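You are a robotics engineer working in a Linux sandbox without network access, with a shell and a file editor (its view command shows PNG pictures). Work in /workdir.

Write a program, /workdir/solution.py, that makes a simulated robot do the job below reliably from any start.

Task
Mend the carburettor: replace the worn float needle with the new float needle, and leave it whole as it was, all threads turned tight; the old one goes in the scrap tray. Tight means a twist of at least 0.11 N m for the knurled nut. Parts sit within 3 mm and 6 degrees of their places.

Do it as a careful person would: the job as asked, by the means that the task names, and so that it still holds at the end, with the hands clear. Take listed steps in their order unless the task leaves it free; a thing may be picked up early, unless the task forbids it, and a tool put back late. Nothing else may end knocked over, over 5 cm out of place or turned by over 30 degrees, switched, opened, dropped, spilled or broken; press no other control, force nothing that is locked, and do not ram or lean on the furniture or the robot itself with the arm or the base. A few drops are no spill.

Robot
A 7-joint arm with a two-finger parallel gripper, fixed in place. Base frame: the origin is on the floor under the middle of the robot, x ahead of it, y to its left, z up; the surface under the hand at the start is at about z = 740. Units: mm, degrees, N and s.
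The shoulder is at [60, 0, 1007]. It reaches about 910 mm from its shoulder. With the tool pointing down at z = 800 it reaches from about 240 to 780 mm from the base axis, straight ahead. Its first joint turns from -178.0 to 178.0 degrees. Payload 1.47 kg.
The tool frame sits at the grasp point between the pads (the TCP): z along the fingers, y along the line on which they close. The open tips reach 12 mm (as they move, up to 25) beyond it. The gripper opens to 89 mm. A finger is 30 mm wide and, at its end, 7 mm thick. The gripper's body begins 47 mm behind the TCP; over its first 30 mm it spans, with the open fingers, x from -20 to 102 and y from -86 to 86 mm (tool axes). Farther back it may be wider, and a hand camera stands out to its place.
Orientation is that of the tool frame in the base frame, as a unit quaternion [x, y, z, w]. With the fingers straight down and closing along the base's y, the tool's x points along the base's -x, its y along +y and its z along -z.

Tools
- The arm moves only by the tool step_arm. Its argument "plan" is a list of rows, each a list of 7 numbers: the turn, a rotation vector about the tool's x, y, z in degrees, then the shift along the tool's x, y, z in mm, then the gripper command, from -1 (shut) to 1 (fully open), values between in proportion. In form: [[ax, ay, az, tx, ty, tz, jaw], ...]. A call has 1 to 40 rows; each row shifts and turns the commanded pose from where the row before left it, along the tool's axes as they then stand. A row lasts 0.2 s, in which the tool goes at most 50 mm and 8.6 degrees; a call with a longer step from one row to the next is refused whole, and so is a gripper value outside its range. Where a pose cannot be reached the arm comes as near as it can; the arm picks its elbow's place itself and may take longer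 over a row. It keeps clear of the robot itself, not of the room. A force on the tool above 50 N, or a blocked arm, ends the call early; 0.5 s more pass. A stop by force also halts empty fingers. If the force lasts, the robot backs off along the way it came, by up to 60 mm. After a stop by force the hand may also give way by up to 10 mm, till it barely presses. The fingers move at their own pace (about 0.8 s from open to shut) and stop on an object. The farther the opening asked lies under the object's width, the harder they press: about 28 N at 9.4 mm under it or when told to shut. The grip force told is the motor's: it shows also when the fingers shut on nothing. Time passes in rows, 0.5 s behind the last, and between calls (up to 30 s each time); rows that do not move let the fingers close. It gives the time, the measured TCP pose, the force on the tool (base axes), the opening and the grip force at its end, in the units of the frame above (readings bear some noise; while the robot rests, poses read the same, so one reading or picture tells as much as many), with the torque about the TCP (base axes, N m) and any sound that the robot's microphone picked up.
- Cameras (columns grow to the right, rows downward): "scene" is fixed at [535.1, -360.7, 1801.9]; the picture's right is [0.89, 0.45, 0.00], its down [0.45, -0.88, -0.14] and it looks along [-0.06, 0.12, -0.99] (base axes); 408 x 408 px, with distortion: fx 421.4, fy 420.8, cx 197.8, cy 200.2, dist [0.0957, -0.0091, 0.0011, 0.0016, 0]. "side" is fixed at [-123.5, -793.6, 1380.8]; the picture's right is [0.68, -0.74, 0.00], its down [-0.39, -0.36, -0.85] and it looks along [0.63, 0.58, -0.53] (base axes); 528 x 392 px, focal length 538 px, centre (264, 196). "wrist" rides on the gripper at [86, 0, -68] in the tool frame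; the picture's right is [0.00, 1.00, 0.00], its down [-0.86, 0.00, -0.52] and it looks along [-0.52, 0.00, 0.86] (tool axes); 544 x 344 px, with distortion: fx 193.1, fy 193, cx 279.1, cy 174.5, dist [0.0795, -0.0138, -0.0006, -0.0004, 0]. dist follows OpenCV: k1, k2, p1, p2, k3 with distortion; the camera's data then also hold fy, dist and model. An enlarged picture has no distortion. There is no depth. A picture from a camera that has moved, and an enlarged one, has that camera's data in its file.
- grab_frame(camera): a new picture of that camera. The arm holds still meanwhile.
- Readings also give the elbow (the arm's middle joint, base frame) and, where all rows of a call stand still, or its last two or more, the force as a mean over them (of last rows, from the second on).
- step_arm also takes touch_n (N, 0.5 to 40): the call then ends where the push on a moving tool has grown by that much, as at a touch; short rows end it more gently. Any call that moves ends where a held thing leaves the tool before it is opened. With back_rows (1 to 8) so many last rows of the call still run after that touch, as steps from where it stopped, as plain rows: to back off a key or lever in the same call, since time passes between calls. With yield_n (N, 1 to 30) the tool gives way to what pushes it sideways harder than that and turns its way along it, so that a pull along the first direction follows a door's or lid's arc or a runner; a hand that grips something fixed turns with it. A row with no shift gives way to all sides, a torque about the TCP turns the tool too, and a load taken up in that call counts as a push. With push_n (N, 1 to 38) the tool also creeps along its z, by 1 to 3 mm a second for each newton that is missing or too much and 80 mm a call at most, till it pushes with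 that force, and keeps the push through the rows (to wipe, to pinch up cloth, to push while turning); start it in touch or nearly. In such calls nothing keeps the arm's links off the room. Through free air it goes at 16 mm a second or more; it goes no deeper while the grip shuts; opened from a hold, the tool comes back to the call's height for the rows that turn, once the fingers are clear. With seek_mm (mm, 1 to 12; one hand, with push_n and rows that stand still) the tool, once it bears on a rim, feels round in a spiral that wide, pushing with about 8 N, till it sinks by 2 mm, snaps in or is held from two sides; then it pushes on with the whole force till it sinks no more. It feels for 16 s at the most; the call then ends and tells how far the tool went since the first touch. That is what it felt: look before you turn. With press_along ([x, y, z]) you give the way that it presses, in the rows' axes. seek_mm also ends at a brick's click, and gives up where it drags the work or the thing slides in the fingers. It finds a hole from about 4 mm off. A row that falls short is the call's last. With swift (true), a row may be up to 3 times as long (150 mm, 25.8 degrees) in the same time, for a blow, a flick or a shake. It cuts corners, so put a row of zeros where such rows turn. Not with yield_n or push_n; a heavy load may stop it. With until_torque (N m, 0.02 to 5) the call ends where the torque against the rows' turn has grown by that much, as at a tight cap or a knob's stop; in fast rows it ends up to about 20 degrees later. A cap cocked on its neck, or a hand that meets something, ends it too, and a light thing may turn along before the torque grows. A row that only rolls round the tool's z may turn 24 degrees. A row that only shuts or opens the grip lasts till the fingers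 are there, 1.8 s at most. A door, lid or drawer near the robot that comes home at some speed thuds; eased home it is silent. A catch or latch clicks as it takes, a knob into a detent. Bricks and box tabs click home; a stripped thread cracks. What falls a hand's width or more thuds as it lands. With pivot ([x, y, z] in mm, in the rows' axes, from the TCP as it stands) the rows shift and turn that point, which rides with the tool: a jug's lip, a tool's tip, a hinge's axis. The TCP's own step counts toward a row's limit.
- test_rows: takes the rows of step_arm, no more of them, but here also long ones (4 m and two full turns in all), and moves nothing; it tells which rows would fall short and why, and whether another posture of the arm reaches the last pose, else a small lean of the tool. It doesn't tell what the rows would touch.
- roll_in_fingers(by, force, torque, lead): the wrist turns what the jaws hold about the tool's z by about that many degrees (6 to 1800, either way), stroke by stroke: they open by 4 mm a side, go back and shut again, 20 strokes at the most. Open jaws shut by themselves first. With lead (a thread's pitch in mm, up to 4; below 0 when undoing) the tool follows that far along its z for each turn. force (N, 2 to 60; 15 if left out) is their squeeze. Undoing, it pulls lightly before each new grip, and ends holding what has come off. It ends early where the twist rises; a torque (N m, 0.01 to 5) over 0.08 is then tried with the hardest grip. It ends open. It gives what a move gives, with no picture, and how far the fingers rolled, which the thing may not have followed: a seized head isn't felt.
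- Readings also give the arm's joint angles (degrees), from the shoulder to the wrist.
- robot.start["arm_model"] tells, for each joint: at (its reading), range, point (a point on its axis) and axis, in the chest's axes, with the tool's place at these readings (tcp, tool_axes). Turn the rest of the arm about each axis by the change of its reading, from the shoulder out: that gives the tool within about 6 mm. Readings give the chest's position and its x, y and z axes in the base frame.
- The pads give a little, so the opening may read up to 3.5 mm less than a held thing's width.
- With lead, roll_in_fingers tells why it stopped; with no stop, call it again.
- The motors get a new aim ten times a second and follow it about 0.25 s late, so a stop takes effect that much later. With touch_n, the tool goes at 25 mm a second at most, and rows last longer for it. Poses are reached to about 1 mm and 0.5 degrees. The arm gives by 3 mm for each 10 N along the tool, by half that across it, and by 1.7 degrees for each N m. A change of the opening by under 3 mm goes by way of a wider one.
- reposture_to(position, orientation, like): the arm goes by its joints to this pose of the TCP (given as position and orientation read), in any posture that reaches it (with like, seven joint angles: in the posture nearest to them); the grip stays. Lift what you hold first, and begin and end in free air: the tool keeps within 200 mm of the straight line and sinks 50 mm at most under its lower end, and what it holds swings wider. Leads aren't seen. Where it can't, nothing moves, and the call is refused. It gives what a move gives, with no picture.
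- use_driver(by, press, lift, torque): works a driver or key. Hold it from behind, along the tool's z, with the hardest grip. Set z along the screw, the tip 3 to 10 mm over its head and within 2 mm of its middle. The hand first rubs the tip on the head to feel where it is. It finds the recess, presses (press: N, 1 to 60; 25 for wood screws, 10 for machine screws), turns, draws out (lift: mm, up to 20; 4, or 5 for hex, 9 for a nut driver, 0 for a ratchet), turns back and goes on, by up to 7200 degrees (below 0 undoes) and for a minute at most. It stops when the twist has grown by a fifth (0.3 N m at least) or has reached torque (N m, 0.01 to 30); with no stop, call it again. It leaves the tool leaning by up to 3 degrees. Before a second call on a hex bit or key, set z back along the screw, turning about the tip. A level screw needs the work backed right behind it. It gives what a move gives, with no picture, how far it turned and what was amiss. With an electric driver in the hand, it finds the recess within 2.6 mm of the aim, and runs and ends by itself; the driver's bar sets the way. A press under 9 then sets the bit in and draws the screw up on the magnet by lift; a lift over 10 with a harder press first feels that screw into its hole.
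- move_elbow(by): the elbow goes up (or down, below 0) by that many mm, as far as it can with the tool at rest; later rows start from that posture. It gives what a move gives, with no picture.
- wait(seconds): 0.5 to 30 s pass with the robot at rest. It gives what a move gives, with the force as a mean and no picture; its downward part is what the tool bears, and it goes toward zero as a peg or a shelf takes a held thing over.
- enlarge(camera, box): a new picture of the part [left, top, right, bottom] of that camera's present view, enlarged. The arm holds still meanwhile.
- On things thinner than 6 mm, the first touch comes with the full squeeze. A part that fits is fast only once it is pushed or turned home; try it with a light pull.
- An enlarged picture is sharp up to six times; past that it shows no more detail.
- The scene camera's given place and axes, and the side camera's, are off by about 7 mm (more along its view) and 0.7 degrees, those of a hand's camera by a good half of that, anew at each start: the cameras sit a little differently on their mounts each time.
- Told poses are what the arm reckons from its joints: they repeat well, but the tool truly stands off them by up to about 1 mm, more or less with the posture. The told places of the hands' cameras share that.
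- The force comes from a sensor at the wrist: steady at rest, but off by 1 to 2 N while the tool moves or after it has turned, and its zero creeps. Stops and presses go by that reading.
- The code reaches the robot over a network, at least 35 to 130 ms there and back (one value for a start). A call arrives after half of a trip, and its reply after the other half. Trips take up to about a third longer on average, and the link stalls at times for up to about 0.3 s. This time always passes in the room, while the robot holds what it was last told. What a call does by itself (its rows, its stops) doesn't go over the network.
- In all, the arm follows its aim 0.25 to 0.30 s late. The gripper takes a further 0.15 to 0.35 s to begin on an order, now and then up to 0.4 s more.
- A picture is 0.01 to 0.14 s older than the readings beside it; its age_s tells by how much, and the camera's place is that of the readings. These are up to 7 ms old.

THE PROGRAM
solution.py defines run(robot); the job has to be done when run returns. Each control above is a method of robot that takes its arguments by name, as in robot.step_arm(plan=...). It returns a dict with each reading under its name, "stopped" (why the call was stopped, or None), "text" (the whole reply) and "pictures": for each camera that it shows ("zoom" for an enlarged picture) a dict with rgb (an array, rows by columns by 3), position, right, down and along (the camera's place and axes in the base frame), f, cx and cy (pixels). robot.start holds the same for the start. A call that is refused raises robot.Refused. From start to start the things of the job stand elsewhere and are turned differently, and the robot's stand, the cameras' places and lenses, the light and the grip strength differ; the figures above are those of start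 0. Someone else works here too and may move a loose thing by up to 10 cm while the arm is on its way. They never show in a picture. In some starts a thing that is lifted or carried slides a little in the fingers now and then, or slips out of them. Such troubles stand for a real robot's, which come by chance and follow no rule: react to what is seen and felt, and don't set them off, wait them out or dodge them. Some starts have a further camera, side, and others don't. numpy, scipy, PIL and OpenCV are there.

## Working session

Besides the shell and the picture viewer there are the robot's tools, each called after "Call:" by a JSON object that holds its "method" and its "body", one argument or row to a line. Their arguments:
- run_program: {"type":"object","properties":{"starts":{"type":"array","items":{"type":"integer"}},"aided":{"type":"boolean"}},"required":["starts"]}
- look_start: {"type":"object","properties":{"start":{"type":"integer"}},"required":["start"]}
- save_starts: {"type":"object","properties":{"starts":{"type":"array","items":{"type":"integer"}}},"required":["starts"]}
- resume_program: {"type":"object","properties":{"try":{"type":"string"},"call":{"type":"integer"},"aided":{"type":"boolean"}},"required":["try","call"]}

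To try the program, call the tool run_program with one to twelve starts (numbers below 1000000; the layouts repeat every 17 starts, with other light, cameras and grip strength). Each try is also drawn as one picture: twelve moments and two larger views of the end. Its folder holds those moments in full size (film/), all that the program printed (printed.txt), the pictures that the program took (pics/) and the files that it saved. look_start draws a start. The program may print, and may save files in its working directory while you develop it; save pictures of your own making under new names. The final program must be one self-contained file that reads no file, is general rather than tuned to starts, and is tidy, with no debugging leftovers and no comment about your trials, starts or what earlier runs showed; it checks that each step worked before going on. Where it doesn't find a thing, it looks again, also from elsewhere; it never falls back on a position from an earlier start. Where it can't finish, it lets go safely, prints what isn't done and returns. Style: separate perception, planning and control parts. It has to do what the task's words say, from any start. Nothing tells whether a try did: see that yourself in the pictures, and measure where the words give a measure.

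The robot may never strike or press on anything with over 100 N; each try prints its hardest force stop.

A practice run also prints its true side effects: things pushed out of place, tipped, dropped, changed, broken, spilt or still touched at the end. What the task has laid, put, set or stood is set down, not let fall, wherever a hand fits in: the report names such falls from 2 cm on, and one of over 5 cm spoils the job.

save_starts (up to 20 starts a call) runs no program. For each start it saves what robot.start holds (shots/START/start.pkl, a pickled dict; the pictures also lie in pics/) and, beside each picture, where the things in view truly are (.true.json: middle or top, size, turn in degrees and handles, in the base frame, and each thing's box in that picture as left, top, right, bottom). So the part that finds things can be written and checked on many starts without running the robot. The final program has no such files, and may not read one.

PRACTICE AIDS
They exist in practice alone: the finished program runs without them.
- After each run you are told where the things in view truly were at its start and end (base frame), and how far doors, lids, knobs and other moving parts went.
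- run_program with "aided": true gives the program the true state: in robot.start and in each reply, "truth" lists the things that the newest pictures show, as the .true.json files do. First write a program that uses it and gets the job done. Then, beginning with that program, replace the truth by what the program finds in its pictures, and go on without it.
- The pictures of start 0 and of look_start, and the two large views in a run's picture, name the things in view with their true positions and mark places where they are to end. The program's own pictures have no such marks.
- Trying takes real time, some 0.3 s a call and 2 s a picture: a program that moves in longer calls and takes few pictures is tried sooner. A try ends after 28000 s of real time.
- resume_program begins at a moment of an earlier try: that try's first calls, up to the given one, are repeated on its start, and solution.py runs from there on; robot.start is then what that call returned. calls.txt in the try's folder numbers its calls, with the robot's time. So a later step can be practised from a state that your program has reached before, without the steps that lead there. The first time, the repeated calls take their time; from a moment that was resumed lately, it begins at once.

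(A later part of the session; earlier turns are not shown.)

```bash
cd /workdir && cat src/40_planning.py src/42_routes.py src/44_moves.py
```

```text
# ======================================================================================================
# Planning
# ======================================================================================================

TOUCHING = 0.8      # how far a planned pose may reach into a surface that is found by touch


class Kinematics:
    """The arm's postures with the elbow up."""

    def __init__(self, start):
        model = start["arm_model"]
        chest = rigid(np.array(start["chest axes"]).T, start["chest position"])
        self.readings = np.array(model["at"])
        self.limits = np.array(model["range"])
        self.points = carry(chest, model["point"])
        self.axes = np.array(model["axis"]) @ chest[:3, :3].T
        self.axes /= np.linalg.norm(self.axes, axis=1, keepdims=True)
        self.tool = rigid(Rotation.from_quat(start["orientation"]).as_matrix(), start["position"])

    def forward(self, joints):
        """The tool's pose, and a point on each joint's axis and its direction."""
        turns = Rotation.from_rotvec(self.axes * (joints - self.readings)[:, None], degrees=True).as_matrix()
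        rotation, offset, points, axes = np.eye(3), np.zeros(3), [], []
        for point, axis, step in zip(self.points, self.axes, turns):
            points.append(rotation @ point + offset)
            axes.append(rotation @ axis)
            rotation = rotation @ step
            offset = points[-1] - rotation @ point
        return rigid(rotation, offset) @ self.tool, np.array(points), np.array(axes)

    def posture(self, pose, margin=15.0):
        """Joint angles that reach the pose with a margin to their ends, or None."""
        azimuth = bearing(carry(pose, (0, 0, -200)) - SHOULDER)
        joints = np.array([azimuth, 10, 0, 90, 0, 80, wrap(azimuth - hand_angles(pose)[0])])
        free = [0, 1, 3, 4, 5, 6]
        for _ in range(30):
            tool, points, axes = self.forward(joints)
            twist = Rotation.from_matrix(pose[:3, :3] @ tool[:3, :3].T).as_rotvec()
            error = np.r_[pose[:3, 3] - tool[:3, 3], 200 * twist]
            if np.linalg.norm(error) < 1:
                joints[6] = wrap(joints[6])
                room = np.minimum(joints - self.limits[:, 0], self.limits[:, 1] - joints)
                usable = min(room.min(), joints[3] - 12, joints[5] - 2) > margin
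                return joints if usable else None
            jacobian = np.c_[np.cross(axes, tool[:3, 3] - points), 200 * axes][free].T
            step = np.linalg.solve(jacobian.T @ jacobian + 100 * np.eye(6), jacobian.T @ error)
            joints[free] += np.degrees(step) * min(1.0, 0.4 / np.abs(step).max())
        return None


@lru_cache(maxsize=None)
def hand_cloud(opening):
    """Points on the hand (tool frame), and the room that each is to keep round itself."""
    half, tip = opening / 2, tip_reach(opening)
    knuckle = (54 + 0.8 * half, -38 - 0.62 * half)
    link = np.vstack([np.linspace((half + 19, tip - 46), knuckle, 7), np.linspace(knuckle, (50, -110), 7),
                      [np.subtract(knuckle, (0, 12))]])
    finger = [(rounded((-16, 16), (tip - 16, tip), (half, half + 7), 2.7)[:, [0, 2, 1]], 0.0),
              (skin(box((-14, 14), (half, half + 7), (tip - 12, tip)), 4), 0.0),
              (skin(box((-16, 16), (half, half + 7), (tip - 45, tip - 8)), 7), 0.6),
              (skin(box((-8, 8), (half + 7, half + 14), (tip - 45, tip - 10)), 7), 0.6),
              (skin(box((-15, 15), (half, half + 19), (-55, tip - 43)), 11), 2.0),
              (np.array([(x, y, z) for x in (-8, 8) for y, z in link]), 2.0)]
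    pieces = [(points * (1, side, 1), margin) for points, margin in finger for side in (-1, 1)]
    pieces += [(skin(box((-23, 30), (-52, 52), (-140, -50)), 14), 4.0),
               (skin(box((-57, -25), (-17, 17), (-125, -80)), 12), 4.0),
               (skin(box((77, 107), (-17, 17), (-105, -63)), 12), 4.0),
               (skin(box((30, 90), (-10, 10), (-160, -95)), 20), 4.0),
               (skin(box((-40, 40), (-40, 40), (-290, -140)), 27), 10.0)]
    return (np.vstack([points for points, _ in pieces]),
            np.concatenate([np.full(len(points), margin) for points, margin in pieces]))


def underside(pose, opening):
    """The height of the hand's lowest point."""
    cloud, margins = hand_cloud(round(opening))
    return float((cloud @ pose[2, :3] + pose[2, 3] - margins).min())


class Obstacle:
    """A convex solid, grown by a margin for what is unsure about its place; finger tips may touch its top."""

    def __init__(self, corners, margin):
        faces = np.unique(ConvexHull(corners).equations.round(4), axis=0)
        self.normals = faces[:, :3]
        self.offsets = faces[:, 3:] - np.where(faces[:, 2:3] > 0.99, -TOUCHING, margin)

    def heights(self, points):
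        return self.normals @ np.atleast_2d(points).T + self.offsets

    def hides(self, eye, points):
        """Whether the line from the eye to each point passes through the solid."""
        near, far = self.heights(eye), self.heights(points)
        crossing = near / np.where(near == far, 1e-9, near - far)
        enter = np.where(near > 0, np.where(far > 0, 2.0, crossing), 0.0).max(0)
        leave = np.where((near <= 0) & (far > 0), crossing, 1.0).min(0)
        return enter < leave


def is_over(thing, pose, points, inset=0.0):
    """Whether the points lie over the upright thing."""
    offsets = carry(inverse(pose), points) - thing.middle
    return (np.abs(offsets) < np.ptp(thing.corners, axis=0) / 2 - inset)[..., :2].all(-1)


Ground = namedtuple("Ground", "height material pose bears")     # `bears` tells which points lie over it


class Room:
    """What stands on and round the bench, and where that leaves room for the hand."""

    def __init__(self, kinematics):
        self.kinematics = kinematics
        self.poses, self.obstacles = {}, {}
        self.bumps = []         # poses of the hand at which it met something that it had not seen
        self.misses = []        # places at which the fingers did not find a part that had been seen there
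        self.hazards = []       # solids in which a missing part may lie
        self.floor = BENCH
        self.bench, self.half_width = UPRIGHT, np.inf

    def put(self, thing, pose, margin=1.0):
        self.poses[thing] = pose
        self.obstacles[thing] = [Obstacle(carry(pose, corners), margin) for corners in thing.bulk]

    def remove(self, thing):
        self.poses.pop(thing, None)
        self.obstacles.pop(thing, None)

    def beware(self, top):
        """Keeps the hand out of the room under a point."""
        self.hazards.append(Obstacle(top + lathed((60, -150), (60, 0), count=8), 1.0))

    def lose(self, thing, pose):
        """Guesses where a part is that has dropped from a pose.  A big one may be perched on the carburettor."""
        below = upright((*pose[:2, 3], self.floor), yaw_of(pose))
        self.put(thing, self.home(thing) if is_over(CARB, self.poses[CARB], place_of(pose)) else below, 8)
        if thing.period:
            self.beware(carry(self.poses[CARB], (0, 0, 145)))

    def home(self, thing):
        return self.poses[CARB] @ thing.home

    def at_home(self, thing, pose, within=8.0):
        return np.linalg.norm(carry(pose, thing.middle) - carry(self.home(thing), thing.middle)) < within

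    def seated(self, thing, pose):
        """The part's exact place on the carburettor, if a pose that was seen is close to it; else that pose."""
        seats = (seat for seat in thing.twins(self.home(thing), 360) if self.at_home(thing, pose, 2.5)
                 and (angle_between(seat, pose) < 4.5 if thing.period else is_upright(pose)))
        return next(seats, pose)

    def is_fitted(self, thing):
        """Whether the part was last seen sitting properly on the carburettor."""
        return thing in self.poses and self.at_home(thing, self.poses[thing], 1e-6)

    def ledges(self, thing):
        """The tops of other things on which a part can lie."""
        return [Ground(pose[2, 3] + other.ledge[0], other.ledge[1], pose, partial(is_over, other, pose))
                for other, pose in self.poses.items()
                if other.ledge and other is not thing and is_upright(pose) and thing.radius < 1.5 * other.radius]

    def ground(self, thing, pose):
        """What a part at rest lies on."""
        middle, bottom = carry(pose, thing.middle), carry(pose, thing.corners)[:, 2].min()
        bench = Ground(self.floor, "bench", self.bench, partial(self.on_bench, inset=thing.radius / 3))
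        ledges = [ledge for ledge in self.ledges(thing) if ledge.bears(middle) and bottom > ledge.height - 3]
        return max(ledges, key=lambda ledge: ledge.height, default=bench)

    def solids(self, ignore):
        return [solid for thing, solids in self.obstacles.items() if thing not in ignore for solid in solids]

    def distances(self, points, ignore=()):
        flat, nearest = np.reshape(points, (-1, 3)), 500.0
        for solid in self.solids(ignore):
            nearest = np.minimum(nearest, solid.heights(flat).max(0))
        return np.broadcast_to(nearest, len(flat)).reshape(np.shape(points)[:-1])

    def gap_to(self, thing, points):
        return self.distances(points, [other for other in self.poses if other is not thing])

    def in_sight(self, eye, points, ignore=()):
        flat = np.reshape(points, (-1, 3))
        hidden = np.zeros(len(flat), bool)
        for solid in self.solids(ignore):
            hidden |= solid.hides(eye, flat)
        return ~hidden.reshape(np.shape(points)[:-1])

    def on_bench(self, points, inset):
        """Whether the points lie over the stretch of the bench where the work is."""
        return (np.abs(carry(inverse(self.bench), points)[..., :2]) < (480, self.half_width - inset)).all(-1)

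    def over_bench(self, pose, opening):
        return underside(pose, opening) > self.floor - TOUCHING

    def clearance(self, pose, opening, ignore=(), caution=1.0):
        """The least room left round the hand, beyond `caution` times the room that it is to keep."""
        if not self.over_bench(pose, opening):
            return -np.inf
        cloud, margins = hand_cloud(round(opening))
        cloud = carry(pose, cloud)
        gaps = np.min([self.distances(cloud, ignore), *(solid.heights(cloud).max(0) for solid in self.hazards)], 0)
        return float((gaps - caution * margins).min())

    def is_barred(self, pose):
        """Whether the hand has more than once met something unseen on its way to this pose."""
        return sum(distance(pose, bump) < 6 and angle_between(pose, bump) < 15 for bump in self.bumps) > 1

    def is_decoy(self, thing, pose):
        """Whether the fingers have more than once missed a loose part that seemed to lie here."""
        middle = carry(pose, thing.middle)
        return sum(np.linalg.norm(middle - miss) < 10 for miss in self.misses) > 1 and not self.at_home(thing, pose)

    def allows(self, pose, opening, ignore=(), caution=1.0):
        return self.clearance(pose, opening, ignore, caution) >= 0 and self.kinematics.posture(pose) is not None


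# ---- Ways for the hand -------------------------------------------------------------------------------

def at_height(pose, z):
    return shift(z=z - pose[2, 3]) @ pose


def glide(kinematics, start, goal, stride=14.0, swing=6.0):
    """Poses from start to goal; the hand turns the way that keeps the wrist off its ends."""
    (yaw0, tilt0), (yaw1, tilt1) = hand_angles(start), hand_angles(goal)
    change, ends = wrap(yaw1 - yaw0), [kinematics.posture(pose, 0.0) for pose in (start, goal)]
    if ends[0] is not None and ends[1] is not None:
        expected = wrap(ends[1][0] - ends[0][0]) - (ends[1][6] - ends[0][6])
        change += 360 * round((expected - change) / 360)
    count = int(np.ceil(max(distance(start, goal) / stride, np.hypot(change, tilt1 - tilt0) / swing, 1)))
    return [hand_pose(place_of(start) + s * (place_of(goal) - place_of(start)),
                      yaw0 + s * change, tilt0 + s * (tilt1 - tilt0)) for s in np.linspace(0, 1, count + 1)]


def ramps(kinematics, start, goal, z):
    """Ways at a height that slant from their lower end, which keep a load low for longer; the flattest first."""
    level = glide(kinematics, at_height(start, z), at_height(goal, z))
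    for count in (len(level) * eighths // 8 for eighths in (6, 5, 4, 3, 2)):
        yield [start, level[count], level[-1]] if start[2, 3] < goal[2, 3] else [level[0], level[-1 - count], goal]


def route(room, start, goal, opening, load=None):
    """The lowest clear way up, across and down, as its corners; `load` has points in the tool frame."""
    def clear(pose):
        return room.clearance(pose, opening) >= least and (
            load is None or room.distances(carry(pose, load)).min() > 6 and carry(pose, load)[:, 2].min() > room.floor)

    def passable(poses):
        return (all(clear(pose) for pose in poses[::-5] + poses)
                and all(room.kinematics.posture(pose, 3.0) is not None for pose in poses[3::3]))

    pivots = [SHOULDER + share * (place_of(end) - SHOULDER) for share in (1.0, 0.75) for end in (start, goal)]
    pivots.append(carry(room.bench, (0, -room.half_width / 2, 0)))
    lowest = max(start[2, 3], goal[2, 3])
    tightest = np.clip(min(room.clearance(end, opening) for end in (start, goal)), -8, 5) - 1.5
    heights = np.arange(lowest, max(lowest + 1, BENCH + 380), 12.0)
    for least, z in chain(product((10, max(tightest, -1.5)), heights), product([tightest], heights[::-1])):
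        first, last = at_height(start, z), at_height(goal, z)
        detours = ([first, *(hand_pose((*pivot[:2], z), hand_angles(end)[0]) for end in (start, goal)), last]
                   for pivot in pivots)
        ways = chain(() if load is None else ramps(room.kinematics, start, goal, z), [[first, last]], detours)
        for corners in ways if clear(first) and clear(last) else ():
            if passable([pose for pair in zip(corners, corners[1:]) for pose in glide(room.kinematics, *pair)]):
                return [start, *corners, goal]
    return None


def vantages(room, mount, points, reach, yaw, opening, ignore=()):
    """Hand poses from which the camera sees the points from `reach` away or more, nearest to `yaw` first."""
    sight = (-np.sin(np.radians(20)), 0, np.cos(np.radians(20)))
    for tilt, farther in ((0, 0), (0, 55), (15, 55), (0, 130), (-15, 55), (20, 130)):
        for swing in sorted(range(-150, 181, 30), key=abs):
            hand = hand_pose((0, 0, 0), yaw + swing, tilt)
            eye = points.mean(0) - (reach + farther) * carry(hand, sight)
            hand = shift(*eye - place_of(hand @ mount)) @ hand
            if room.in_sight(eye, points, ignore).all() and room.allows(hand, opening, caution=2.5):
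                yield hand


def overlooks(room, mount, point, yaw):
    """Hand poses that hold the camera high over a point, looking down."""
    for swing, (aside, tilt) in product((0, 90, -90, 180), ((0, 31), (-50, 38), (70, 20))):
        hand = hand_pose((0, 0, 0), yaw + swing, tilt)
        eye = carry(upright((*point[:2], BENCH), yaw + swing), (aside, 0, 430))
        hand = shift(*eye - place_of(hand @ mount)) @ hand
        if room.allows(hand, FULL_OPENING, caution=2.5):
            yield hand


def turning_range(room, pose, opening, ignore):
    """The widest range of yaws, half a turn at most, through which the hand can roll at this place."""
    azimuth = bearing(place_of(pose) - SHOULDER)
    yaws = azimuth + np.arange(-145.0, 146.0, 5.0)
    for caution, needed in ((3.0, 150), (2.0, 90), (1.0, 30)):
        free = [room.allows(hand_pose(place_of(pose), yaw), opening, ignore, caution) for yaw in yaws]
        for steps in range(36, needed // 5 - 1, -1):
            firsts = [first for first in range(len(yaws) - steps) if all(free[first:first + steps + 1])]
            if firsts:
                return yaws[firsts[len(firsts) // 2]], yaws[firsts[len(firsts) // 2] + steps]
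    raise Trouble("there is no room to turn the nut")


# ---- Moves of a part ---------------------------------------------------------------------------------

Move = namedtuple("Move", "source grip goal")
Shove = namedtuple("Shove", "start way goal")
APPROACH = 30.0
NEARLY_SHUT = 4.0
TILTS = (0, 10, -10, 20, -20, 30, -30, 35, -35, 40, -40, 45, 50, 55, 60)
PAD_POINTS = ((0, 15), (-7, 10), (7, 10), (0, 7), (-11, 6), (11, 6), (-5, 3.6), (5, 3.6), (-10, 3.6), (10, 3.6),
              (-13, 3.6), (13, 3.6))


def sides_of(room, thing, pose):
    """The poses that a part may be taken for: a round one that stands free can be gripped from any side."""
    return [pose] if thing.period or abs(pose[2, 2]) < 0.9 or room.at_home(thing, pose) else thing.twins(pose)


def carrying_yaw(thing, pose, goal):
    """The yaw at which to take a part up so that the wrist need not turn on the way to the goal."""
    swing = bearing(place_of(goal) - SHOULDER) - bearing(place_of(pose) - SHOULDER)
    return yaw_of(goal @ thing.grips[0].frame) - swing


def fitting_grips(room, thing, pose, yaw):
    """The grips that serve on the carburettor, each with the pose that it is meant for."""
    def effort(pair):
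        source, grip = pair
        return grip.rank, abs(wrap(yaw_of(source @ grip.frame) - yaw))

    return sorted(product(sides_of(room, thing, pose), thing.grips), key=effort) if is_upright(pose) else []


def loose_grips(room, thing, pose, yaw):
    """All other ways to hold the part, the firm ones with an upright hand first."""
    for spare, tilt, pinch in product((12, 6), TILTS, thing.pinches):
        sides = sides_of(room, thing, pose)
        lines = [(side, sign * side[:3, :3] @ pinch.axis) for side in sides for sign in (1, -1)[:1 + (len(sides) == 1)]]
        hands = [(side, hand_pose((0, 0, 0), bearing(line) + 90) @ turn("x", -np.degrees(np.arcsin(line[2]))))
                 for side, line in lines if abs(line[2]) < 0.5]
        hands.sort(key=lambda pair: abs(wrap(yaw_of(pair[1]) - yaw)))
        for (x, depth), point, (side, hand) in product(PAD_POINTS, pinch.points, hands):
            hand = shift(*carry(side, point)) @ hand @ turn("y", tilt) @ shift(-x, 0, depth - tip_reach(pinch.width))
            yield side, Grip(inverse(side) @ hand, pinch.width, min(pinch.width + spare, FULL_OPENING - 3))


def is_level(room, hand, grip, slope=0.25):
    """Whether the fingers close along a fairly level line over the bench, at a tilt that the hand can take."""
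    return abs(hand[2, 1]) < slope and -42 < hand_angles(hand)[1] < 95 and room.over_bench(hand, grip.width)


def choose_move(room, thing, grips, goals, useful=lambda goal: True):
    """The first grip with which the part can be taken up and put at one of the goals, or None."""
    def roomy(hand, grip):
        stages = ((0, grip.gap), (0, grip.width), (APPROACH / 2, grip.gap), (APPROACH, grip.gap))
        return (all(room.clearance(hand @ shift(z=-back), opening, [thing], caution) >= 0 for back, opening in stages)
                and room.kinematics.posture(hand) is not None and not room.is_barred(hand))

    @lru_cache(maxsize=None)
    def serves(index):
        return useful(goals[index])

    grips = [(source, grip) for source, grip in grips if goals and is_level(room, goals[0] @ grip.frame, grip)
             and is_level(room, source @ grip.frame, grip, 0.5)]
    for caution in (2.5, 1.0):
        hopeless = set()
        for source, grip in grips:
            key = (grip.gap, *grip.frame.round(1).flat)
            if key not in hopeless and len(hopeless) < 40 and roomy(source @ grip.frame, grip):
                turns = [abs(wrap(yaw_of(goal @ grip.frame) - yaw_of(source @ grip.frame))) // 45 for goal in goals]
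                for index in np.argsort(turns, kind="stable"):
                    if roomy(goals[index] @ grip.frame, grip) and serves(index):
                        return Move(source, grip, goals[index])
                hopeless.add(key)
    return None


def strokes(thing, pose, heading, overlap):
    """Poses of the nearly shut hand just behind a part, from which its tips can shove it toward a heading."""
    frame = upright(carry(pose, thing.middle), heading)
    part = carry(inverse(frame) @ pose, thing.corners)
    rear = part[part[:, 0] < part[:, 0].min() + 2, 1].mean()
    for tilt, yaw in product((0, -7, 7, -15, 20, 45), (90, -90, 0, 180)):
        hand = hand_pose((0, 0, 0), yaw, tilt)
        cloud = carry(hand, hand_cloud(NEARLY_SHUT)[0])
        heights = cloud[:, 2] - cloud[:, 2].min()
        tips, front = cloud[heights < 3, 1], cloud[heights < np.ptp(part[:, 2]), 0].max()
        least, most = max(rear, 0) + overlap - tips.max(), min(rear, 0) - overlap - tips.min()
        for aside in ((least + most) / 2, least, most) if least <= most else ():
            yield frame @ shift(part[:, 0].min() - front - 4, aside, part[:, 2].min() - cloud[:, 2].min()) @ hand


def choose_shove(room, thing, pose, useful):
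    """A way to shove a part out of a tight corner, or None."""
    corners = carry(pose, thing.corners)
    spare = min(room.distances(corners, [thing]).min(), 1.0) - 1.5
    turns = sorted(range(0, 360, 15), key=lambda angle: angle % 90 > 0)
    for overlap, turned, length in product((4, -0.5), turns, (35, 65, 95)):
        heading = bearing(pose[:3, 1]) + turned
        way = carry(turn("z", heading), (length, 0, 0))
        slides = [shift(*share * way) for share in np.linspace(0, 1, length // 8)]
        path = np.array([carry(slide, corners) for slide in slides])
        if room.distances(path, [thing]).min() < spare or not room.on_bench(path[-1], 15).all():
            continue
        starts = (start for start in strokes(thing, pose, heading, overlap)
                  if all(room.allows(shift(z=rise) @ start, NEARLY_SHUT) for rise in (0, APPROACH / 2, APPROACH))
                  and all(room.allows(slide @ start, NEARLY_SHUT, [thing]) for slide in slides))
        for start in islice(starts, 1):
            if useful(slides[-1] @ pose):
                return Shove(start, way, slides[-1] @ pose)
    return None


def free_places(room, thing, rest, count=8):
    """Poses for a part on the open bench, well within reach and close to its berth."""
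    carb = room.poses[CARB]
    points = carry(at_height(carb, room.floor), box(range(-375, 301, 15), range(-195, 196, 15), [0]))
    spare = room.distances(points + (0, 0, 3), [thing]) - thing.radius
    reach = np.linalg.norm(points[:, :2] - SHOULDER[:2], axis=1)
    usable = room.on_bench(points, 45 + thing.radius) & (spare > 32) & (reach > 320)
    usable &= room.gap_to(CARB, points) > 55 + thing.radius / 2
    for bump in room.bumps:
        usable &= np.linalg.norm(points[:, :2] - bump[:2, 3], axis=1) > 45
    offsets = carry(inverse(carb), points)[:, :2] - thing.berth
    cost = np.linalg.norm(offsets * (1, 2), axis=1) + 0.3 * np.abs(reach - 450)
    cost += 4 * np.maximum(120 + thing.radius - room.gap_to(WALL, points), 0)
    chosen = points[usable][np.argsort(cost[usable])][:3 * count:3]
    return [shift(*point) @ attitude for point in chosen for attitude in all_round(rest, 30)]


def nearest_rests(thing, pose):
    return sorted(thing.rests, key=lambda rest: -rest[2, :3] @ pose[2, :3])


def next_move(room, thing, pose, yaw, goals=(), fitting=False):
    """A move to one of the goals (to the open bench, if none is given), one that leads toward that, or None."""
    def best(pose, places, any_grip=True, **options):
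        grips = chain(fitting_grips(room, thing, pose, yaw), loose_grips(room, thing, pose, yaw) if any_grip else ())
        return choose_move(room, thing, grips, places, **options)

    def righting(pose):
        """Lists of places at which the part is nearer to upright."""
        for rest in thing.rests:
            if rest[2, 2] > pose[2, 2] + 0.4:
                yield from (free_places(room, thing, lean) for lean in thing.leanings(rest))
        if thing is NEW_NEEDLE and not is_upright(pose) and room.is_fitted(CHAMBER):
            yield thing.twins(room.home(CHAMBER) @ shift(-24, 0, 33.1))

    def onward(pose):
        direct = best(pose, goals or free_places(room, thing, UPRIGHT), not fitting)
        return direct or next(filter(None, (best(pose, places) for places in righting(pose))), None)

    in_the_open = free_places(room, thing, nearest_rests(thing, pose)[0], 3)
    return (onward(pose) or best(pose, in_the_open, useful=onward)
            or choose_shove(room, thing, pose, lambda goal: best(goal, in_the_open)))
```

```bash
cd /workdir && cat src/50_control.py src/52_scout.py
```

```text
# ======================================================================================================
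# Control
# ======================================================================================================

class Arm:
    """Moves the tool through poses of the base frame and keeps the last readings."""

    def __init__(self, robot):
        self.robot = robot
        self.jaw = 1.0
        self.read(robot.start)
        self.aim = self.pose

    def read(self, reply):
        self.reply = reply
        self.pose = rigid(Rotation.from_quat(reply["orientation"]).as_matrix(), reply["position"])
        self.opening = reply["opening"]
        self.joints = np.array(reply["joint angles"])
        self.grip_force = reply["gripper_force"]
        self.push = -self.pose[:3, 2] @ reply["wrist_force"]

    @property
    def yaw(self):
        return hand_angles(self.pose)[0]

    def follow(self, poses, stride=40.0, swing=8.0, **stops):
        """Goes through the poses; tells why it stopped on the way, or None."""
        path = [self.aim]
        for pose in poses:
            last = path[-1]
            count = int(np.ceil(max(distance(last, pose) / stride, angle_between(last, pose) / swing, 1)))
            path += [between(last, pose, done / count) for done in range(1, count + 1)]
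        steps = [inverse(one) @ other for one, other in zip(path, path[1:])]
        rows = [[*Rotation.from_matrix(step[:3, :3]).as_rotvec(degrees=True).tolist(), *step[:3, 3].tolist(), self.jaw]
                for step in steps]
        for first in range(0, len(rows), 40):
            self.read(self.robot.step_arm(plan=rows[first:first + 40], **stops))
            if self.reply["stopped"]:
                self.aim = self.pose
                return self.reply["stopped"]
        self.aim = path[-1]
        return None

    def go(self, *poses, **options):
        """Goes through the poses, where nothing is expected to be in the way."""
        reason = self.follow(poses, **options)
        if reason:
            raise Mishap(f"the arm stopped: {reason}")

    def settle(self):
        """In free air: keeps the reckoned aim from drifting away from the readings."""
        astray = distance(self.aim, self.pose) > 2 or angle_between(self.aim, self.pose) > 1.5
        self.aim = between(self.aim, self.pose, 1.0 if astray else 0.1)

    def feel(self, goal, force=3.0, stride=1.5):
        """Creeps to the goal; tells whether it touched something before it got there."""
        start = self.aim
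        reason = self.follow([goal], stride, touch_n=force)
        if reason and "as much as was asked" not in reason:
            raise Mishap(f"the arm stopped: {reason}")
        if reason:
            line = place_of(goal) - place_of(start)
            self.aim = between(start, goal, (place_of(self.pose) - place_of(start)) @ line / (line @ line + 1e-9))
        return bool(reason)

    def set_opening(self, opening):
        self.jaw = float(np.clip(2 * opening / FULL_OPENING - 1, -1, 1))
        self.read(self.robot.step_arm(plan=[[0, 0, 0, 0, 0, 0, self.jaw]]))

    def reposture(self, pose, joints):
        self.read(self.robot.reposture_to(position=pose[:3, 3].tolist(), like=joints.tolist(),
                                          orientation=Rotation.from_matrix(pose[:3, :3]).as_quat().tolist()))
        self.aim = self.pose

    def raise_elbow(self):
        """The elbow drifts to the side on the way; this brings it back over the line from shoulder to wrist."""
        for _ in range(2):
            if 30 < abs(self.joints[2]) < 90:
                self.read(self.robot.move_elbow(by=200))


class Pilot:
    """Takes the hand from place to place, clear of the things in the room."""

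    def __init__(self, arm, room):
        self.arm, self.room = arm, room

    def set_opening(self, opening):
        """Moves the empty fingers, after rising as far as they need for it."""
        pose, sweep = self.arm.aim, np.linspace(self.arm.opening, opening, 6)
        while min(self.room.clearance(pose, gap) for gap in sweep) < 4 and pose[2, 3] < BENCH + 200:
            pose = shift(z=10) @ pose
        if pose is not self.arm.aim:
            self.arm.go(pose)
        self.arm.set_opening(opening)

    def travel(self, goals, load=None):
        if not self.try_travel(goals, load):
            raise Mishap("there is no clear way for the hand")

    def try_travel(self, goals, load=None):
        """Goes to the first of the goals to which there is a clear way; tells whether there was one."""
        for goal in islice(goals, 6):
            corners = route(self.room, self.arm.aim, goal, self.arm.opening, load)
            if corners:
                legs = [glide(self.room.kinematics, start, end, 30.0, 7.5)[1:] + [end, end]
                        for start, end in zip(corners, corners[1:])
                        if distance(start, end) + angle_between(start, end) > 0.1]
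                reason = self.arm.follow([*chain(*legs), goal])
                if reason or self.arm.push > 15:
                    if load is None:
                        self.room.beware(place_of(self.arm.pose) - (0, 0, 10))
                    raise Mishap(f"the arm stopped: {reason or 'the hand has met something'}")
                self.arm.raise_elbow()
                self.arm.settle()
                return True
        return False


Guess = namedtuple("Guess", "pose radius exact", defaults=(22.0, False))


class Scout:
    """Moves the hand camera about to find things, and notes them in the room."""
    FAINT = 0.38        # the least support with which a part counts as seen

    def __init__(self, arm, eyes, room, pilot):
        self.arm, self.eyes, self.room, self.pilot = arm, eyes, room, pilot

    # ---- The first survey ----

    def survey(self):
        """Finds the bench and everything that stands on it."""
        for guess in self.carburettor_guesses():
            for hand in islice(overlooks(self.room, self.eyes.mount, place_of(guess), yaw_of(guess) + 90), 1):
                self.swing_to(hand)
                if self.note_furniture():
                    self.eyes.calibrate()
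                    self.note_furniture()
                    self.note_loose_furniture()
                    self.room.put(NEW_NEEDLE, self.spot(NEW_NEEDLE, 1)[0].pose, 8)
                    self.feel_floor()
                    self.measure_carburettor()
                    return
        raise Trouble("the carburettor is nowhere to be seen")

    def carburettor_guesses(self):
        """Its likeliest places in the first pictures, then places all round the robot."""
        matches = []
        for camera, picture in self.eyes.first.items():
            plan = Plan([self.eyes.view_of(camera, picture)], SHOULDER, 750, 5)
            matches += plan.search(CARB.shape, all_round())
        yield from (match.pose for match in sorted(matches, key=lambda match: -match.score))
        for azimuth in (0, 50, -50, 100, -100, 145, -145):
            yield upright((*SHOULDER[:2], BENCH), azimuth) @ upright((470, 0, 0), -90)

    def swing_to(self, hand):
        """Goes to a high pose by a way that passes over anything on the bench."""
        height = BENCH + 380
        self.arm.go(at_height(self.arm.aim, max(height, self.arm.aim[2, 3])))
        high = at_height(hand, max(height, hand[2, 3]))
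        self.arm.reposture(high, self.room.kinematics.posture(hand))
        self.arm.go(hand)

    def note_furniture(self):
        """Notes what the camera sees from high up; tells whether the carburettor is among it."""
        room, view = self.room, self.eyes.picture()
        plan = Plan([view], place_of(view.pose), 600, 4)
        carb = plan.search(CARB.shape, all_round(step=10))[0]
        if carb.score < 0.3:
            return False
        room.bench, room.half_width = plan.bench()
        room.bench = room.bench @ shift(x=carry(inverse(room.bench), place_of(carb.pose))[0])
        room.put(WALL, room.bench @ shift(y=room.half_width), 4)
        leaflet = plan.footprint(LEAFLET.corners, all_round(step=3, span=180), room.on_bench(plan.points(BENCH), 60))
        if leaflet.score > 0.2:
            room.put(LEAFLET, leaflet.pose, 6)
        self.note_carburettor(self.sharpen(CARB, carb.pose), 3)
        return True

    def note_loose_furniture(self):
        """Notes the tray and the block, which somebody may have moved; gives those that it sees."""
        room, view = self.room, self.eyes.picture()
        plan = Plan([view], place_of(view.pose), 500, 4)
        matches = {thing: plan.search(thing.shape, attitudes_of(thing, UPRIGHT), room.floor,
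                                      allowed=room.on_bench(plan.points(room.floor), 20))[0] for thing in (TRAY, BLOCK)}
        seen = [thing for thing, match in matches.items() if match.score > 0.35]
        for thing in seen:
            room.put(thing, self.sharpen(thing, matches[thing].pose), 3)
        return seen

    def sharpen(self, thing, pose):
        """A thing's pose from an enlarged picture, starting from a rough one, or from the last if that is close."""
        view = self.eyes.close_up(carry(pose, thing.middle), thing.radius + 20)
        last = self.room.poses.get(thing, UPRIGHT)
        starts = [pose, at_height(last, pose[2, 3])] if distance(last, pose) < 40 else [pose]
        return likeliest(fit_outline([(view, thing.shape)], start, (9, 9, 0, 0, 0, 10)) for start in starts).pose

    def note_carburettor(self, pose, margin):
        self.room.put(CARB, pose, margin)
        for part in (FOOT, WORN_NEEDLE, FLOAT, CHAMBER, NUT):
            self.room.put(part, self.room.home(part), margin)

    def feel_floor(self):
        """Touches the bench, to know its height in the arm's own reckoning."""
        self.arm.set_opening(20)
        reach = tip_reach(20)
        places = (hand_pose(carry(place, (0, 0, reach + 6)), yaw_of(self.room.bench) + 90)
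                  for place in free_places(self.room, NUT, UPRIGHT)[::12])
        self.pilot.travel(hand for hand in places if self.room.allows(hand, 20, caution=2.5))
        if not self.arm.feel(shift(z=-12) @ self.arm.aim, 2.0, 1.0):
            raise Trouble("the bench is not where it was seen")
        self.room.floor = self.arm.pose[2, 3] - reach
        self.arm.go(shift(z=26) @ self.arm.aim)

    def measure_carburettor(self):
        pose = at_height(self.room.poses[CARB], self.room.floor)
        top = carry(self.room.home(CHAMBER), box((-35, 35), (-29, 29), [35]))
        views = [view for yaw in (0, 90, 180) for view in self.look(top, 70, yaw_of(pose) + yaw, [CARB, CHAMBER, NUT])]
        fit = fit_outline([(view, CARB.shape) for view in views], pose, (5, 5, 0.5, 0, 0, 4))
        if fit.support < 0.35:
            raise Trouble("the carburettor does not look as it should")
        self.note_carburettor(fit.pose, 1)

    # ---- Finding a loose part ----

    def look(self, points, radius, yaw, ignore, earlier=()):
        """The earlier pictures, and a close one of the points from the new free side that is nearest to a yaw."""
        hands = (hand for hand in vantages(self.room, self.eyes.mount, points, 165, yaw, self.arm.opening, ignore)
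                 if all(angle_between(hand, view.hand) > 12 for view in earlier))
        return [*earlier, self.eyes.close_up(points.mean(0), radius)] if self.pilot.try_travel(hands) else earlier

    def look_twice(self, thing, middle, radius):
        """Close pictures of a part's place from two sides."""
        points = middle + 0.3 * thing.radius * box((-1, 1), (-1, 1), [0])
        ignore = [other for other, solids in self.room.obstacles.items()
                  if other is thing or any(solid.heights(points).max(0).min() < 2 for solid in solids)]
        views = self.look(points, radius, self.arm.yaw, ignore)
        return views and self.look(points, radius, self.arm.yaw + np.copysign(90, self.arm.joints[6]), ignore, views)

    def overlook(self, point):
        """Takes the camera high over a point; tells whether it could."""
        return self.pilot.try_travel(overlooks(self.room, self.eyes.mount, point, yaw_of(self.room.poses[CARB]) + 90))

    def spot(self, thing, count):
        """The likeliest places of a part, as the camera sees them from high up, past wide and narrow fingers."""
        room, eye = self.room, place_of(self.arm.pose @ self.eyes.mount)
        below = at_height(shift(*eye) @ turn("z", self.arm.yaw), room.floor)
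        tiles = []
        for opening in (FULL_OPENING, 20):
            self.arm.set_opening(opening)
            tiles += [self.eyes.close_up(point, 125) for point in carry(below, box((-105, 105), (-170, 170), [0]))]
        plan = Plan(tiles, eye, 340, max(1.1, thing.radius / 12))
        points = plan.points(room.floor + 6)
        allowed = room.on_bench(points, thing.radius / 2) & room.in_sight(eye, points, [thing])
        attitudes = [attitude for rest in thing.rests for attitude in attitudes_of(thing, rest, 30)]
        return plan.search(thing.shape, attitudes, room.floor, count, 2 * thing.radius, allowed)

    def inspect(self, thing, guess, follow=True):
        """Looks closely round a place where the part may be; and again, if it shows at the edge of the pictures."""
        room, middle = self.room, carry(guess.pose, thing.middle)
        floor, ground, _, bears = room.ground(thing, guess.pose)
        room.put(thing, guess.pose, 8)
        views = self.look_twice(thing, middle + (0, 0, 3), thing.radius + guess.radius)
        if not views:
            return MISS

        def free(points):
            return bears(points) & (room.distances(points, [thing]) > -1)

        def credible(fit):
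            if thing in NEEDLES and room.at_home(thing, fit.pose):
                return is_seat_filled(views, room.home(thing))
            return is_plausible(views, thing, fit.pose)

        fits = confirm(views, thing, guess.pose) if ground == "grey" and guess.exact else []
        if not any(map(credible, fits)):
            crooked = ground == "grey" and thing.period
            fits = askew(views, thing, guess.pose) if crooked else recognise(
                views, thing, middle, floor, ground, free, guess.radius)
        fit = likeliest(filter(credible, fits))
        off_centre = fit.support > 0.35 and np.linalg.norm(carry(fit.pose, thing.middle)[:2] - middle[:2]) > 35
        return self.inspect(thing, Guess(fit.pose), False) if off_centre and follow else fit

    def guesses(self, thing):
        """Where the part was last, its likeliest places all over the bench, and the tops of other things."""
        room = self.room
        points = list(carry(room.poses[CARB], [(0, -20, 0), (150, -60, 0), (-200, 0, 0), (-40, 110, 0), (60, -130, 0)]))
        if thing in room.poses:
            points.insert(0, place_of(room.poses[thing]))
            yield Guess(room.poses[thing], exact=True)
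        for count, point in enumerate(points):
            room.remove(thing)
            if self.overlook(point):
                self.note_loose_furniture()
                yield from (Guess(match.pose) for match in self.spot(thing, 3) if match.score > 0.3)
            if count == 0:
                yield Guess(room.home(thing), exact=True)
                yield from (Guess(at_height(ledge.pose, ledge.height), 45) for ledge in room.ledges(thing))

    def locate(self, thing):
        """Where a part is now.  The longer the search, the fainter the likeness may be; a decoy is the last choice."""
        room, best, last = self.room, MISS, self.room.poses.get(thing, UPRIGHT)
        for count, guess in enumerate(self.guesses(thing)):
            fit = self.inspect(thing, guess)
            if fit.support > self.FAINT and room.is_decoy(thing, fit.pose):
                fit = Fit(fit.pose, self.FAINT)
            best = likeliest([best, fit])
            if best.support > max(0.47 - 0.006 * count, self.FAINT):
                break
        if best.support < self.FAINT:
            raise Trouble(f"the {thing.name} is nowhere to be seen")
        room.hazards.clear()
        room.put(thing, room.seated(thing, way_round(thing, best.pose, last)))
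        return room.poses[thing]

    def locate_tray(self):
        room = self.room
        points = [(0, -20, 0), (200, -40, 0), (-40, 110, 0), (-200, 0, 0)]
        for point in [place_of(room.poses.get(TRAY, room.poses[CARB])), *carry(room.poses[CARB], points)]:
            if self.overlook(point) and TRAY in self.note_loose_furniture():
                return room.poses[TRAY]
        raise Trouble("the scrap tray is nowhere to be seen")
```

```bash
cd /workdir && cat src/54_handler.py src/60_job.py
```

```text
class Handler:
    """Takes parts up and puts them down."""
    SEATED = 2.3        # a part that stops no farther over its place than this is in it
    SLIDE = 10.0        # how far a part may slide toward the finger tips on its way
    PECKS = ((0, 0), (1.3, 0), (-1.3, 0), (0, 1.3), (0, -1.3),
             (-0.9, -0.9), (0.9, 0.9), (-0.9, 0.9), (0.9, -0.9), (2.6, 0), (-2.6, 0))

    def __init__(self, arm, eyes, room, pilot):
        self.arm, self.eyes, self.room, self.pilot = arm, eyes, room, pilot
        self.thing, self.grip = None, None

    def landing(self, thing, pose):
        """The height at which the open finger tips land round a part."""
        if self.room.at_home(thing, pose):
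            return self.room.poses[CARB][2, 3] + thing.posts
        return self.room.ground(thing, pose).height

    def headroom(self, thing, pose):
        """How far over this pose a part is carried."""
        return thing.draw if self.room.at_home(thing, pose) else APPROACH

    def holds(self, grip):
        return abs(self.arm.opening - grip.width + 1) < 3.5 and self.arm.grip_force > 8

    def squeeze(self, thing, grip):
        self.arm.set_opening(max(grip.width - 12, 0))
        if not self.holds(grip):
            self.room.misses.append(carry(self.arm.pose @ inverse(grip.frame), thing.middle))
            raise Mishap(f"the fingers have not closed on the {thing.name}")

    def land(self, thing, hand, on_tips=True):
        """Creeps to a pose beside a part; by touch where the finger tips have to land."""
        if not on_tips:
            self.arm.feel(hand, stride=3.0)
        elif not self.arm.feel(shift(z=3) @ hand, stride=3.0):
            self.arm.feel(shift(z=-3) @ hand, 2.0, 0.8)
        if distance(self.arm.pose, hand) > 3.5:
            self.room.bumps.append(hand)
            raise Mishap(f"the fingers met something on their way to the {thing.name}")

    def reach_for(self, thing, pose, grip):
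        """Brings the open fingers round the part."""
        hand = pose @ grip.frame
        self.pilot.set_opening(grip.gap)
        self.pilot.travel([hand @ shift(z=-APPROACH)])
        self.land(thing, hand, underside(hand, grip.gap) < self.landing(thing, pose) + 1.5)

    def lift(self, thing, grip, height):
        if self.arm.feel(shift(z=height) @ self.arm.aim, 12.0, 5.0):
            raise Mishap(f"the {thing.name} is caught")
        self.thing, self.grip = thing, grip
        self.room.remove(thing)

    def take(self, thing, pose, grip):
        self.reach_for(thing, pose, grip)
        self.squeeze(thing, grip)
        self.lift(thing, grip, self.headroom(thing, pose))

    def held_pose(self):
        return self.arm.pose @ inverse(self.grip.frame)

    def check_hold(self, goal, play=(1.8, 1.8, 2.5)):
        """Looks at the held part.  A big one that has slid is used as it now lies; the needle is taken afresh."""
        thing, grip = self.thing, self.grip
        if not self.holds(grip):
            raise Mishap(f"the {thing.name} has slipped")
        if thing in NEEDLES and not self.room.at_home(thing, goal):
            return
        view = self.eyes.close_up(carry(self.held_pose(), thing.middle), thing.radius + 12)
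        if thing is NEW_NEEDLE:
            if grip.rank == 0 and tip_astray(view, self.held_pose()) > 1.6:
                raise Mishap("the new needle has slid in the fingers")
            return
        slide = slide_in_hand(view, thing, self.held_pose())
        self.grip = grip._replace(frame=grip.frame @ shift(*-slide * (np.abs(slide) > play)))

    def hover(self, goal):
        """Carries the held part to over its goal."""
        over = shift(z=self.headroom(self.thing, goal)) @ goal
        load = carry(inverse(self.grip.frame), skin(self.thing.corners, 8))
        self.pilot.travel([over @ self.grip.frame], np.vstack([load, load + (0, 0, self.SLIDE)]))
        self.check_hold(goal)
        if distance(self.arm.aim, over @ self.grip.frame) > 1:
            self.arm.go(over @ self.grip.frame, stride=10.0)

    def lower(self, goal):
        """Lowers the held part till it touches; tells how far short of the goal that was."""
        arm, hand = self.arm, goal @ self.grip.frame
        if not arm.feel(shift(z=4) @ hand, stride=3.0) and not arm.feel(shift(z=-10) @ hand, stride=1.0):
            raise Mishap(f"there is nothing under the {self.thing.name}")
        return arm.pose[2, 3] - hand[2, 3]

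    def seat(self, goal):
        """Lowers the held part into its place on the carburettor.

        If it ends too high, it may have slid in the fingers; else it has caught, and is tried a little to each side.
        """
        for peck in self.PECKS:
            aside = shift(*self.arm.pose[:3, :2] @ peck) @ goal
            self.arm.go(at_height(aside @ self.grip.frame, self.arm.aim[2, 3]), stride=3.0)
            if self.lower(aside) > self.SEATED and self.thing not in NEEDLES:
                self.check_hold(goal, (1.8, 1.8, 1.2))
            short = self.held_pose()[2, 3] - goal[2, 3]
            if short < self.SEATED:
                return
            if short > 25:
                break
            self.arm.go(shift(z=4) @ self.arm.aim, stride=3.0)
        raise Mishap(f"the {self.thing.name} does not go into its place")

    def put(self, goal, leeway=12.0):
        """Carries the held part to its goal, sets it down by touch, at most `leeway` too high, and lets go."""
        arm, thing = self.arm, self.thing
        self.hover(goal)
        if self.room.at_home(thing, goal):
            self.seat(goal)
            rise = self.landing(thing, goal) + 1.2 - underside(arm.aim, self.grip.gap)
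            if rise > 0:
                arm.go(shift(z=rise) @ arm.aim)
        elif self.lower(goal) > leeway:
            self.room.bumps.append(arm.aim)
            raise Mishap(f"something is in the way of the {thing.name}")
        self.room.put(thing, goal)
        self.release(self.grip.gap)

    def release(self, gap):
        self.thing = None
        self.arm.set_opening(gap)
        self.arm.go(self.arm.aim @ shift(z=-APPROACH), stride=10.0)

    def shove(self, thing, move):
        """Feels for the ground behind a part, and pushes the part along with the finger tips."""
        arm = self.arm
        self.pilot.set_opening(NEARLY_SHUT)
        self.pilot.travel([shift(z=APPROACH) @ move.start])
        self.land(thing, move.start)
        arm.go(shift(z=1.3) @ arm.aim)
        arm.feel(shift(*move.way) @ arm.aim, 4.0, 2.0)
        arm.go(shift(*-move.way / 15) @ arm.aim, shift(z=APPROACH) @ arm.aim, stride=10.0)
        self.room.put(thing, move.goal, 8)

    def carry_out(self, thing, move):
        if isinstance(move, Shove):
            return self.shove(thing, move)
        self.take(thing, move.source, move.grip)
        self.put(move.goal)

    def set_aside(self, **options):
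        """Sets the held part down on the open bench, resting much as it hangs."""
        room, thing, grip, pose = self.room, self.thing, self.grip, self.held_pose()
        for rest in nearest_rests(thing, pose):
            for place in sorted(free_places(room, thing, rest), key=lambda place: angle_between(place, pose) // 45):
                hand = place @ grip.frame
                hand = shift(z=np.clip(room.floor - underside(hand, grip.width), 0, 8)) @ hand
                if is_level(room, hand, grip) and room.allows(hand, grip.gap, caution=2.5):
                    return self.put(place, **options)
        raise Trouble(f"there is no room to set the {thing.name} down")

    def recover(self):
        """After a mishap: ends with empty, open fingers clear of the work."""
        arm, thing = self.arm, self.thing
        if thing and self.holds(self.grip):
            arm.go(at_height(arm.aim, arm.aim[2, 3] + 45), stride=10.0)
            return self.set_aside(leeway=np.inf)
        if thing:
            self.room.lose(thing, self.held_pose())
        self.release(max(arm.opening + 10, 20) if arm.grip_force > 8 else arm.opening)


class Wrench:
    """Turns the nut on its stud, stroke by stroke."""
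    PITCH = 1.0
    THREAD = 6.0        # how far over its seat the nut meets the stud's thread
    SNUG, TIGHT = 0.09, 0.125       # N m

    def __init__(self, arm, room, handler):
        self.arm, self.room, self.handler = arm, room, handler
        self.grip = NUT.grips[0]
        self.seat = place_of(room.home(NUT) @ self.grip.frame)
        self.low, self.high = turning_range(room, room.home(NUT) @ self.grip.frame, self.grip.gap, [NUT])
        self.lead = self.PITCH * (self.high - self.low) / 360

    def hand(self, yaw, rise):
        return hand_pose(self.seat + (0, 0, rise), yaw)

    def nut(self, yaw, rise):
        return self.hand(yaw, rise) @ inverse(self.grip.frame)

    def roll(self, start, end, rise, swing=18.5, **stops):
        poses = [self.hand(yaw, rise) for yaw in np.linspace(start, end, 3)]
        return self.arm.follow(poses, swing=swing, **stops)

    def regrip(self, yaw, rise):
        """Lets go, turns to the yaw and grips again."""
        middle = (self.low + self.high) / 2
        self.arm.set_opening(self.grip.gap)
        if self.roll(middle + wrap(self.arm.yaw - middle), yaw, rise):
            raise Mishap("the hand met something as it turned back")
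        self.handler.squeeze(NUT, self.grip)

    def holds_fast(self):
        """Pulls lightly on the nut."""
        return self.arm.feel(shift(z=4) @ self.arm.aim, 4.0, 1.0)

    def undo(self):
        """Unscrews the nut and ends holding it over the stud."""
        self.handler.reach_for(NUT, self.nut(self.low, 0), self.grip)
        self.handler.squeeze(NUT, self.grip)
        for rise in np.arange(0, 2 * self.THREAD, self.lead):
            if self.roll(self.low, self.high, rise):
                raise Mishap("the hand met something as it undid the nut")
            if not self.holds_fast():
                return self.handler.lift(NUT, self.grip, NUT.draw - rise)
            self.regrip(self.low, rise + self.lead)
        raise Trouble("the nut does not come off")

    def start_thread(self):
        """Sets the held nut on the stud and turns it till the thread holds it."""
        handler, goal = self.handler, self.nut(self.high, self.THREAD)
        handler.hover(goal)
        handler.seat(goal)
        on_stud = self.arm.aim @ inverse(handler.grip.frame)
        self.arm.go(*(shift(z=-0.8) @ on_stud @ turn("z", yaw) @ handler.grip.frame
                      for yaw in np.linspace(0, self.low - self.high, 13)), swing=18.5)
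        if not self.holds_fast():
            raise Mishap("the nut has not taken the thread")
        handler.thing = None
        self.room.put(NUT, self.room.home(NUT))

    def do_up(self):
        """Screws the nut down till it stops and then as hard as the fingers can; tells the twist by a slow turn."""
        rise = min(self.arm.pose[2, 3] - self.seat[2], self.THREAD)
        for _ in range(int(2 * self.THREAD / self.lead)):
            self.regrip(self.high, rise)
            rise = max(rise - self.lead, 0.0)
            if self.roll(self.high, self.low, rise + self.lead / 2, until_torque=self.SNUG):
                self.regrip(self.high, rise)
                self.roll(self.high, self.high - 30, rise, 3.0)
                self.regrip(self.high, rise)
                if self.roll(self.high, self.high - 30, rise, 3.0, until_torque=self.TIGHT):
                    return self.handler.release(self.grip.gap)
        raise Trouble("the nut does not come tight")


# ======================================================================================================
# The job
# ======================================================================================================

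class Job:
    """The steps in their order; each goes on till a look shows that it is done."""
    TRIES = 12

    def __init__(self, robot):
        self.arm = Arm(robot)
        self.eyes = Eyes(robot, self.arm)
        self.room = Room(Kinematics(robot.start))
        self.pilot = Pilot(self.arm, self.room)
        self.scout = Scout(self.arm, self.eyes, self.room, self.pilot)
        self.handler = Handler(self.arm, self.eyes, self.room, self.pilot)

    def persist(self, attempt):
        """Repeats an attempt till it finds nothing left to do; clears up after each mishap."""
        upset = False
        for _ in range(self.TRIES):
            try:
                if upset:
                    self.handler.recover()
                    upset = False
                if attempt():
                    return
            except Mishap as mishap:
                print(f"Trying again: {mishap}.")
                upset = True
        raise Trouble("too many tries went wrong")

    def plan(self, thing, goals=(), fitting=False):
        """The part to move next, and its move: the given part, or a loose one that keeps the hand from it."""
        room, pose = self.room, self.room.poses[thing]
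        yaw = carrying_yaw(thing, pose, goals[0]) if fitting and not thing.period else self.arm.yaw
        move = next_move(room, thing, pose, yaw, goals, fitting)
        if move:
            return thing, move
        gaps = {other: room.gap_to(other, carry(pose, thing.middle)) for other in (CHAMBER, FLOAT, NUT, NEW_NEEDLE)
                if other is not thing and other in room.poses and not room.is_fitted(other)}
        for other in sorted((other for other in gaps if gaps[other] < 70), key=gaps.get):
            move = next_move(room, other, self.scout.locate(other), self.arm.yaw)
            if move:
                return other, move
        raise Trouble(f"the hand cannot get at the {thing.name}")

    def move(self, thing, goals=(), fitting=False):
        self.handler.carry_out(*self.plan(thing, goals, fitting))

    def is_ready(self, thing):
        """Whether a part stands clear of the carburettor, so that it can be taken up and fitted in one move."""
        room, pose = self.room, self.room.poses[thing]
        return not is_over(CARB, room.poses[CARB], place_of(pose)) and bool(
            choose_move(room, thing, fitting_grips(room, thing, pose, 0), free_places(room, thing, UPRIGHT)))

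    def lies_by_carburettor(self, pose):
        """Whether the new needle lies where the fitted chamber leaves no room for the hand."""
        middle = carry(pose, NEW_NEEDLE.middle)
        return not is_upright(pose) and middle[2] < self.room.floor + 20 and self.room.gap_to(CARB, middle) < 20

    def stand_new_needle(self):
        """A lying needle is stood up by way of the chamber's top, the one place where the hand can lie level."""
        def attempt():
            pose = self.scout.locate(NEW_NEEDLE)
            return self.is_ready(NEW_NEEDLE) or self.lies_by_carburettor(pose) or self.move(NEW_NEEDLE)

        self.persist(attempt)

    def take_off(self, thing):
        def attempt():
            pose = self.scout.locate(thing)
            if not is_over(CARB, self.room.poses[CARB], place_of(pose)):
                return True
            if thing is NUT and self.room.at_home(NUT, pose):
                Wrench(self.arm, self.room, self.handler).undo()
                return self.handler.set_aside()
            return self.move(thing)

        self.persist(attempt)

    def scrap_worn_needle(self):
        def attempt():
            tray = self.scout.locate_tray()
            pose = self.scout.locate(WORN_NEEDLE)
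            places = [tray @ shift(x, 0, TRAY.ledge[0]) @ attitude for rest in WORN_NEEDLE.rests[:2]
                      for x in (0, -15, 15) for attitude in all_round(rest, 30)]
            places = [place for place in places if is_upright(place) == is_upright(pose)]
            return is_over(TRAY, tray, carry(pose, WORN_NEEDLE.middle), 2) or self.move(WORN_NEEDLE, places)

        self.persist(attempt)

    def fit(self, thing, over=None):
        """Fits a part.  If that fails, the part that it goes over may have been disturbed, and is seen to first."""
        tries = iter(range(self.TRIES))

        def attempt():
            pose = self.scout.locate(thing)
            if next(tries) and over and not is_over(CARB, self.room.poses[CARB], place_of(pose)):
                self.fit(over)
            return self.room.is_fitted(thing) or self.move(thing, [self.room.home(thing)], True)

        self.persist(attempt)

    def fit_new_needle(self):
        def attempt():
            room, pose = self.room, self.scout.locate(NEW_NEEDLE)
            if is_upright(pose):
                return room.is_fitted(NEW_NEEDLE) or self.move(NEW_NEEDLE, [room.home(NEW_NEEDLE)], True)
            if room.gap_to(CARB, place_of(pose)) < 45:
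                return self.move(NEW_NEEDLE, free_places(room, NEW_NEEDLE, NEW_NEEDLE.rests[1]))
            self.fit(CHAMBER)
            self.stand_new_needle()
            return self.take_off(CHAMBER)

        self.persist(attempt)

    def screw_on_nut(self):
        def attempt():
            pose = self.scout.locate(NUT)
            wrench = Wrench(self.arm, self.room, self.handler)
            if self.room.at_home(NUT, pose):
                on_stud = upright(carry(pose, NUT.middle) - NUT.middle, wrench.low)
                self.handler.reach_for(NUT, on_stud, wrench.grip)
            else:
                thing, move = self.plan(NUT, [wrench.nut(wrench.high, wrench.THREAD)], True)
                if not self.room.at_home(NUT, move.goal):
                    return self.handler.carry_out(thing, move)
                self.handler.take(NUT, move.source, move.grip)
                wrench.start_thread()
            wrench.do_up()
            return True

        self.persist(attempt)
        self.persist(lambda: self.scout.locate(NUT) is not None)
        if not self.room.is_fitted(NUT):
            raise Trouble("the nut has jammed short of its seat")

    def steps(self):
        return [("find the work", self.scout.survey),
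                ("stand the new needle ready", self.stand_new_needle),
                ("undo the nut", lambda: self.take_off(NUT)),
                ("lift the chamber off", lambda: self.take_off(CHAMBER)),
                ("take the float out", lambda: self.take_off(FLOAT)),
                ("put the worn needle in the scrap tray", self.scrap_worn_needle),
                ("put the new needle in", self.fit_new_needle),
                ("put the float back", lambda: self.fit(FLOAT)),
                ("put the chamber back", lambda: self.fit(CHAMBER, FLOAT)),
                ("screw the nut tight", self.screw_on_nut)]

    def stand_clear(self):
        if self.handler.thing or self.arm.grip_force > 8:
            self.handler.recover()
        self.arm.go(at_height(self.arm.aim, max(self.arm.aim[2, 3], BENCH + 260)))


def run(robot):
    job = Job(robot)
    steps = job.steps()
    try:
        while steps:
            steps[0][1]()
            steps.pop(0)
    except (Trouble, robot.Refused) as trouble:
        print(f"Stopped: {trouble}. Not done: {'; '.join(name for name, _ in steps)}.")
    try:
        job.stand_clear()
    except (Trouble, robot.Refused) as trouble:
        print(f"The hand is not clear of the work: {trouble}.")
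```

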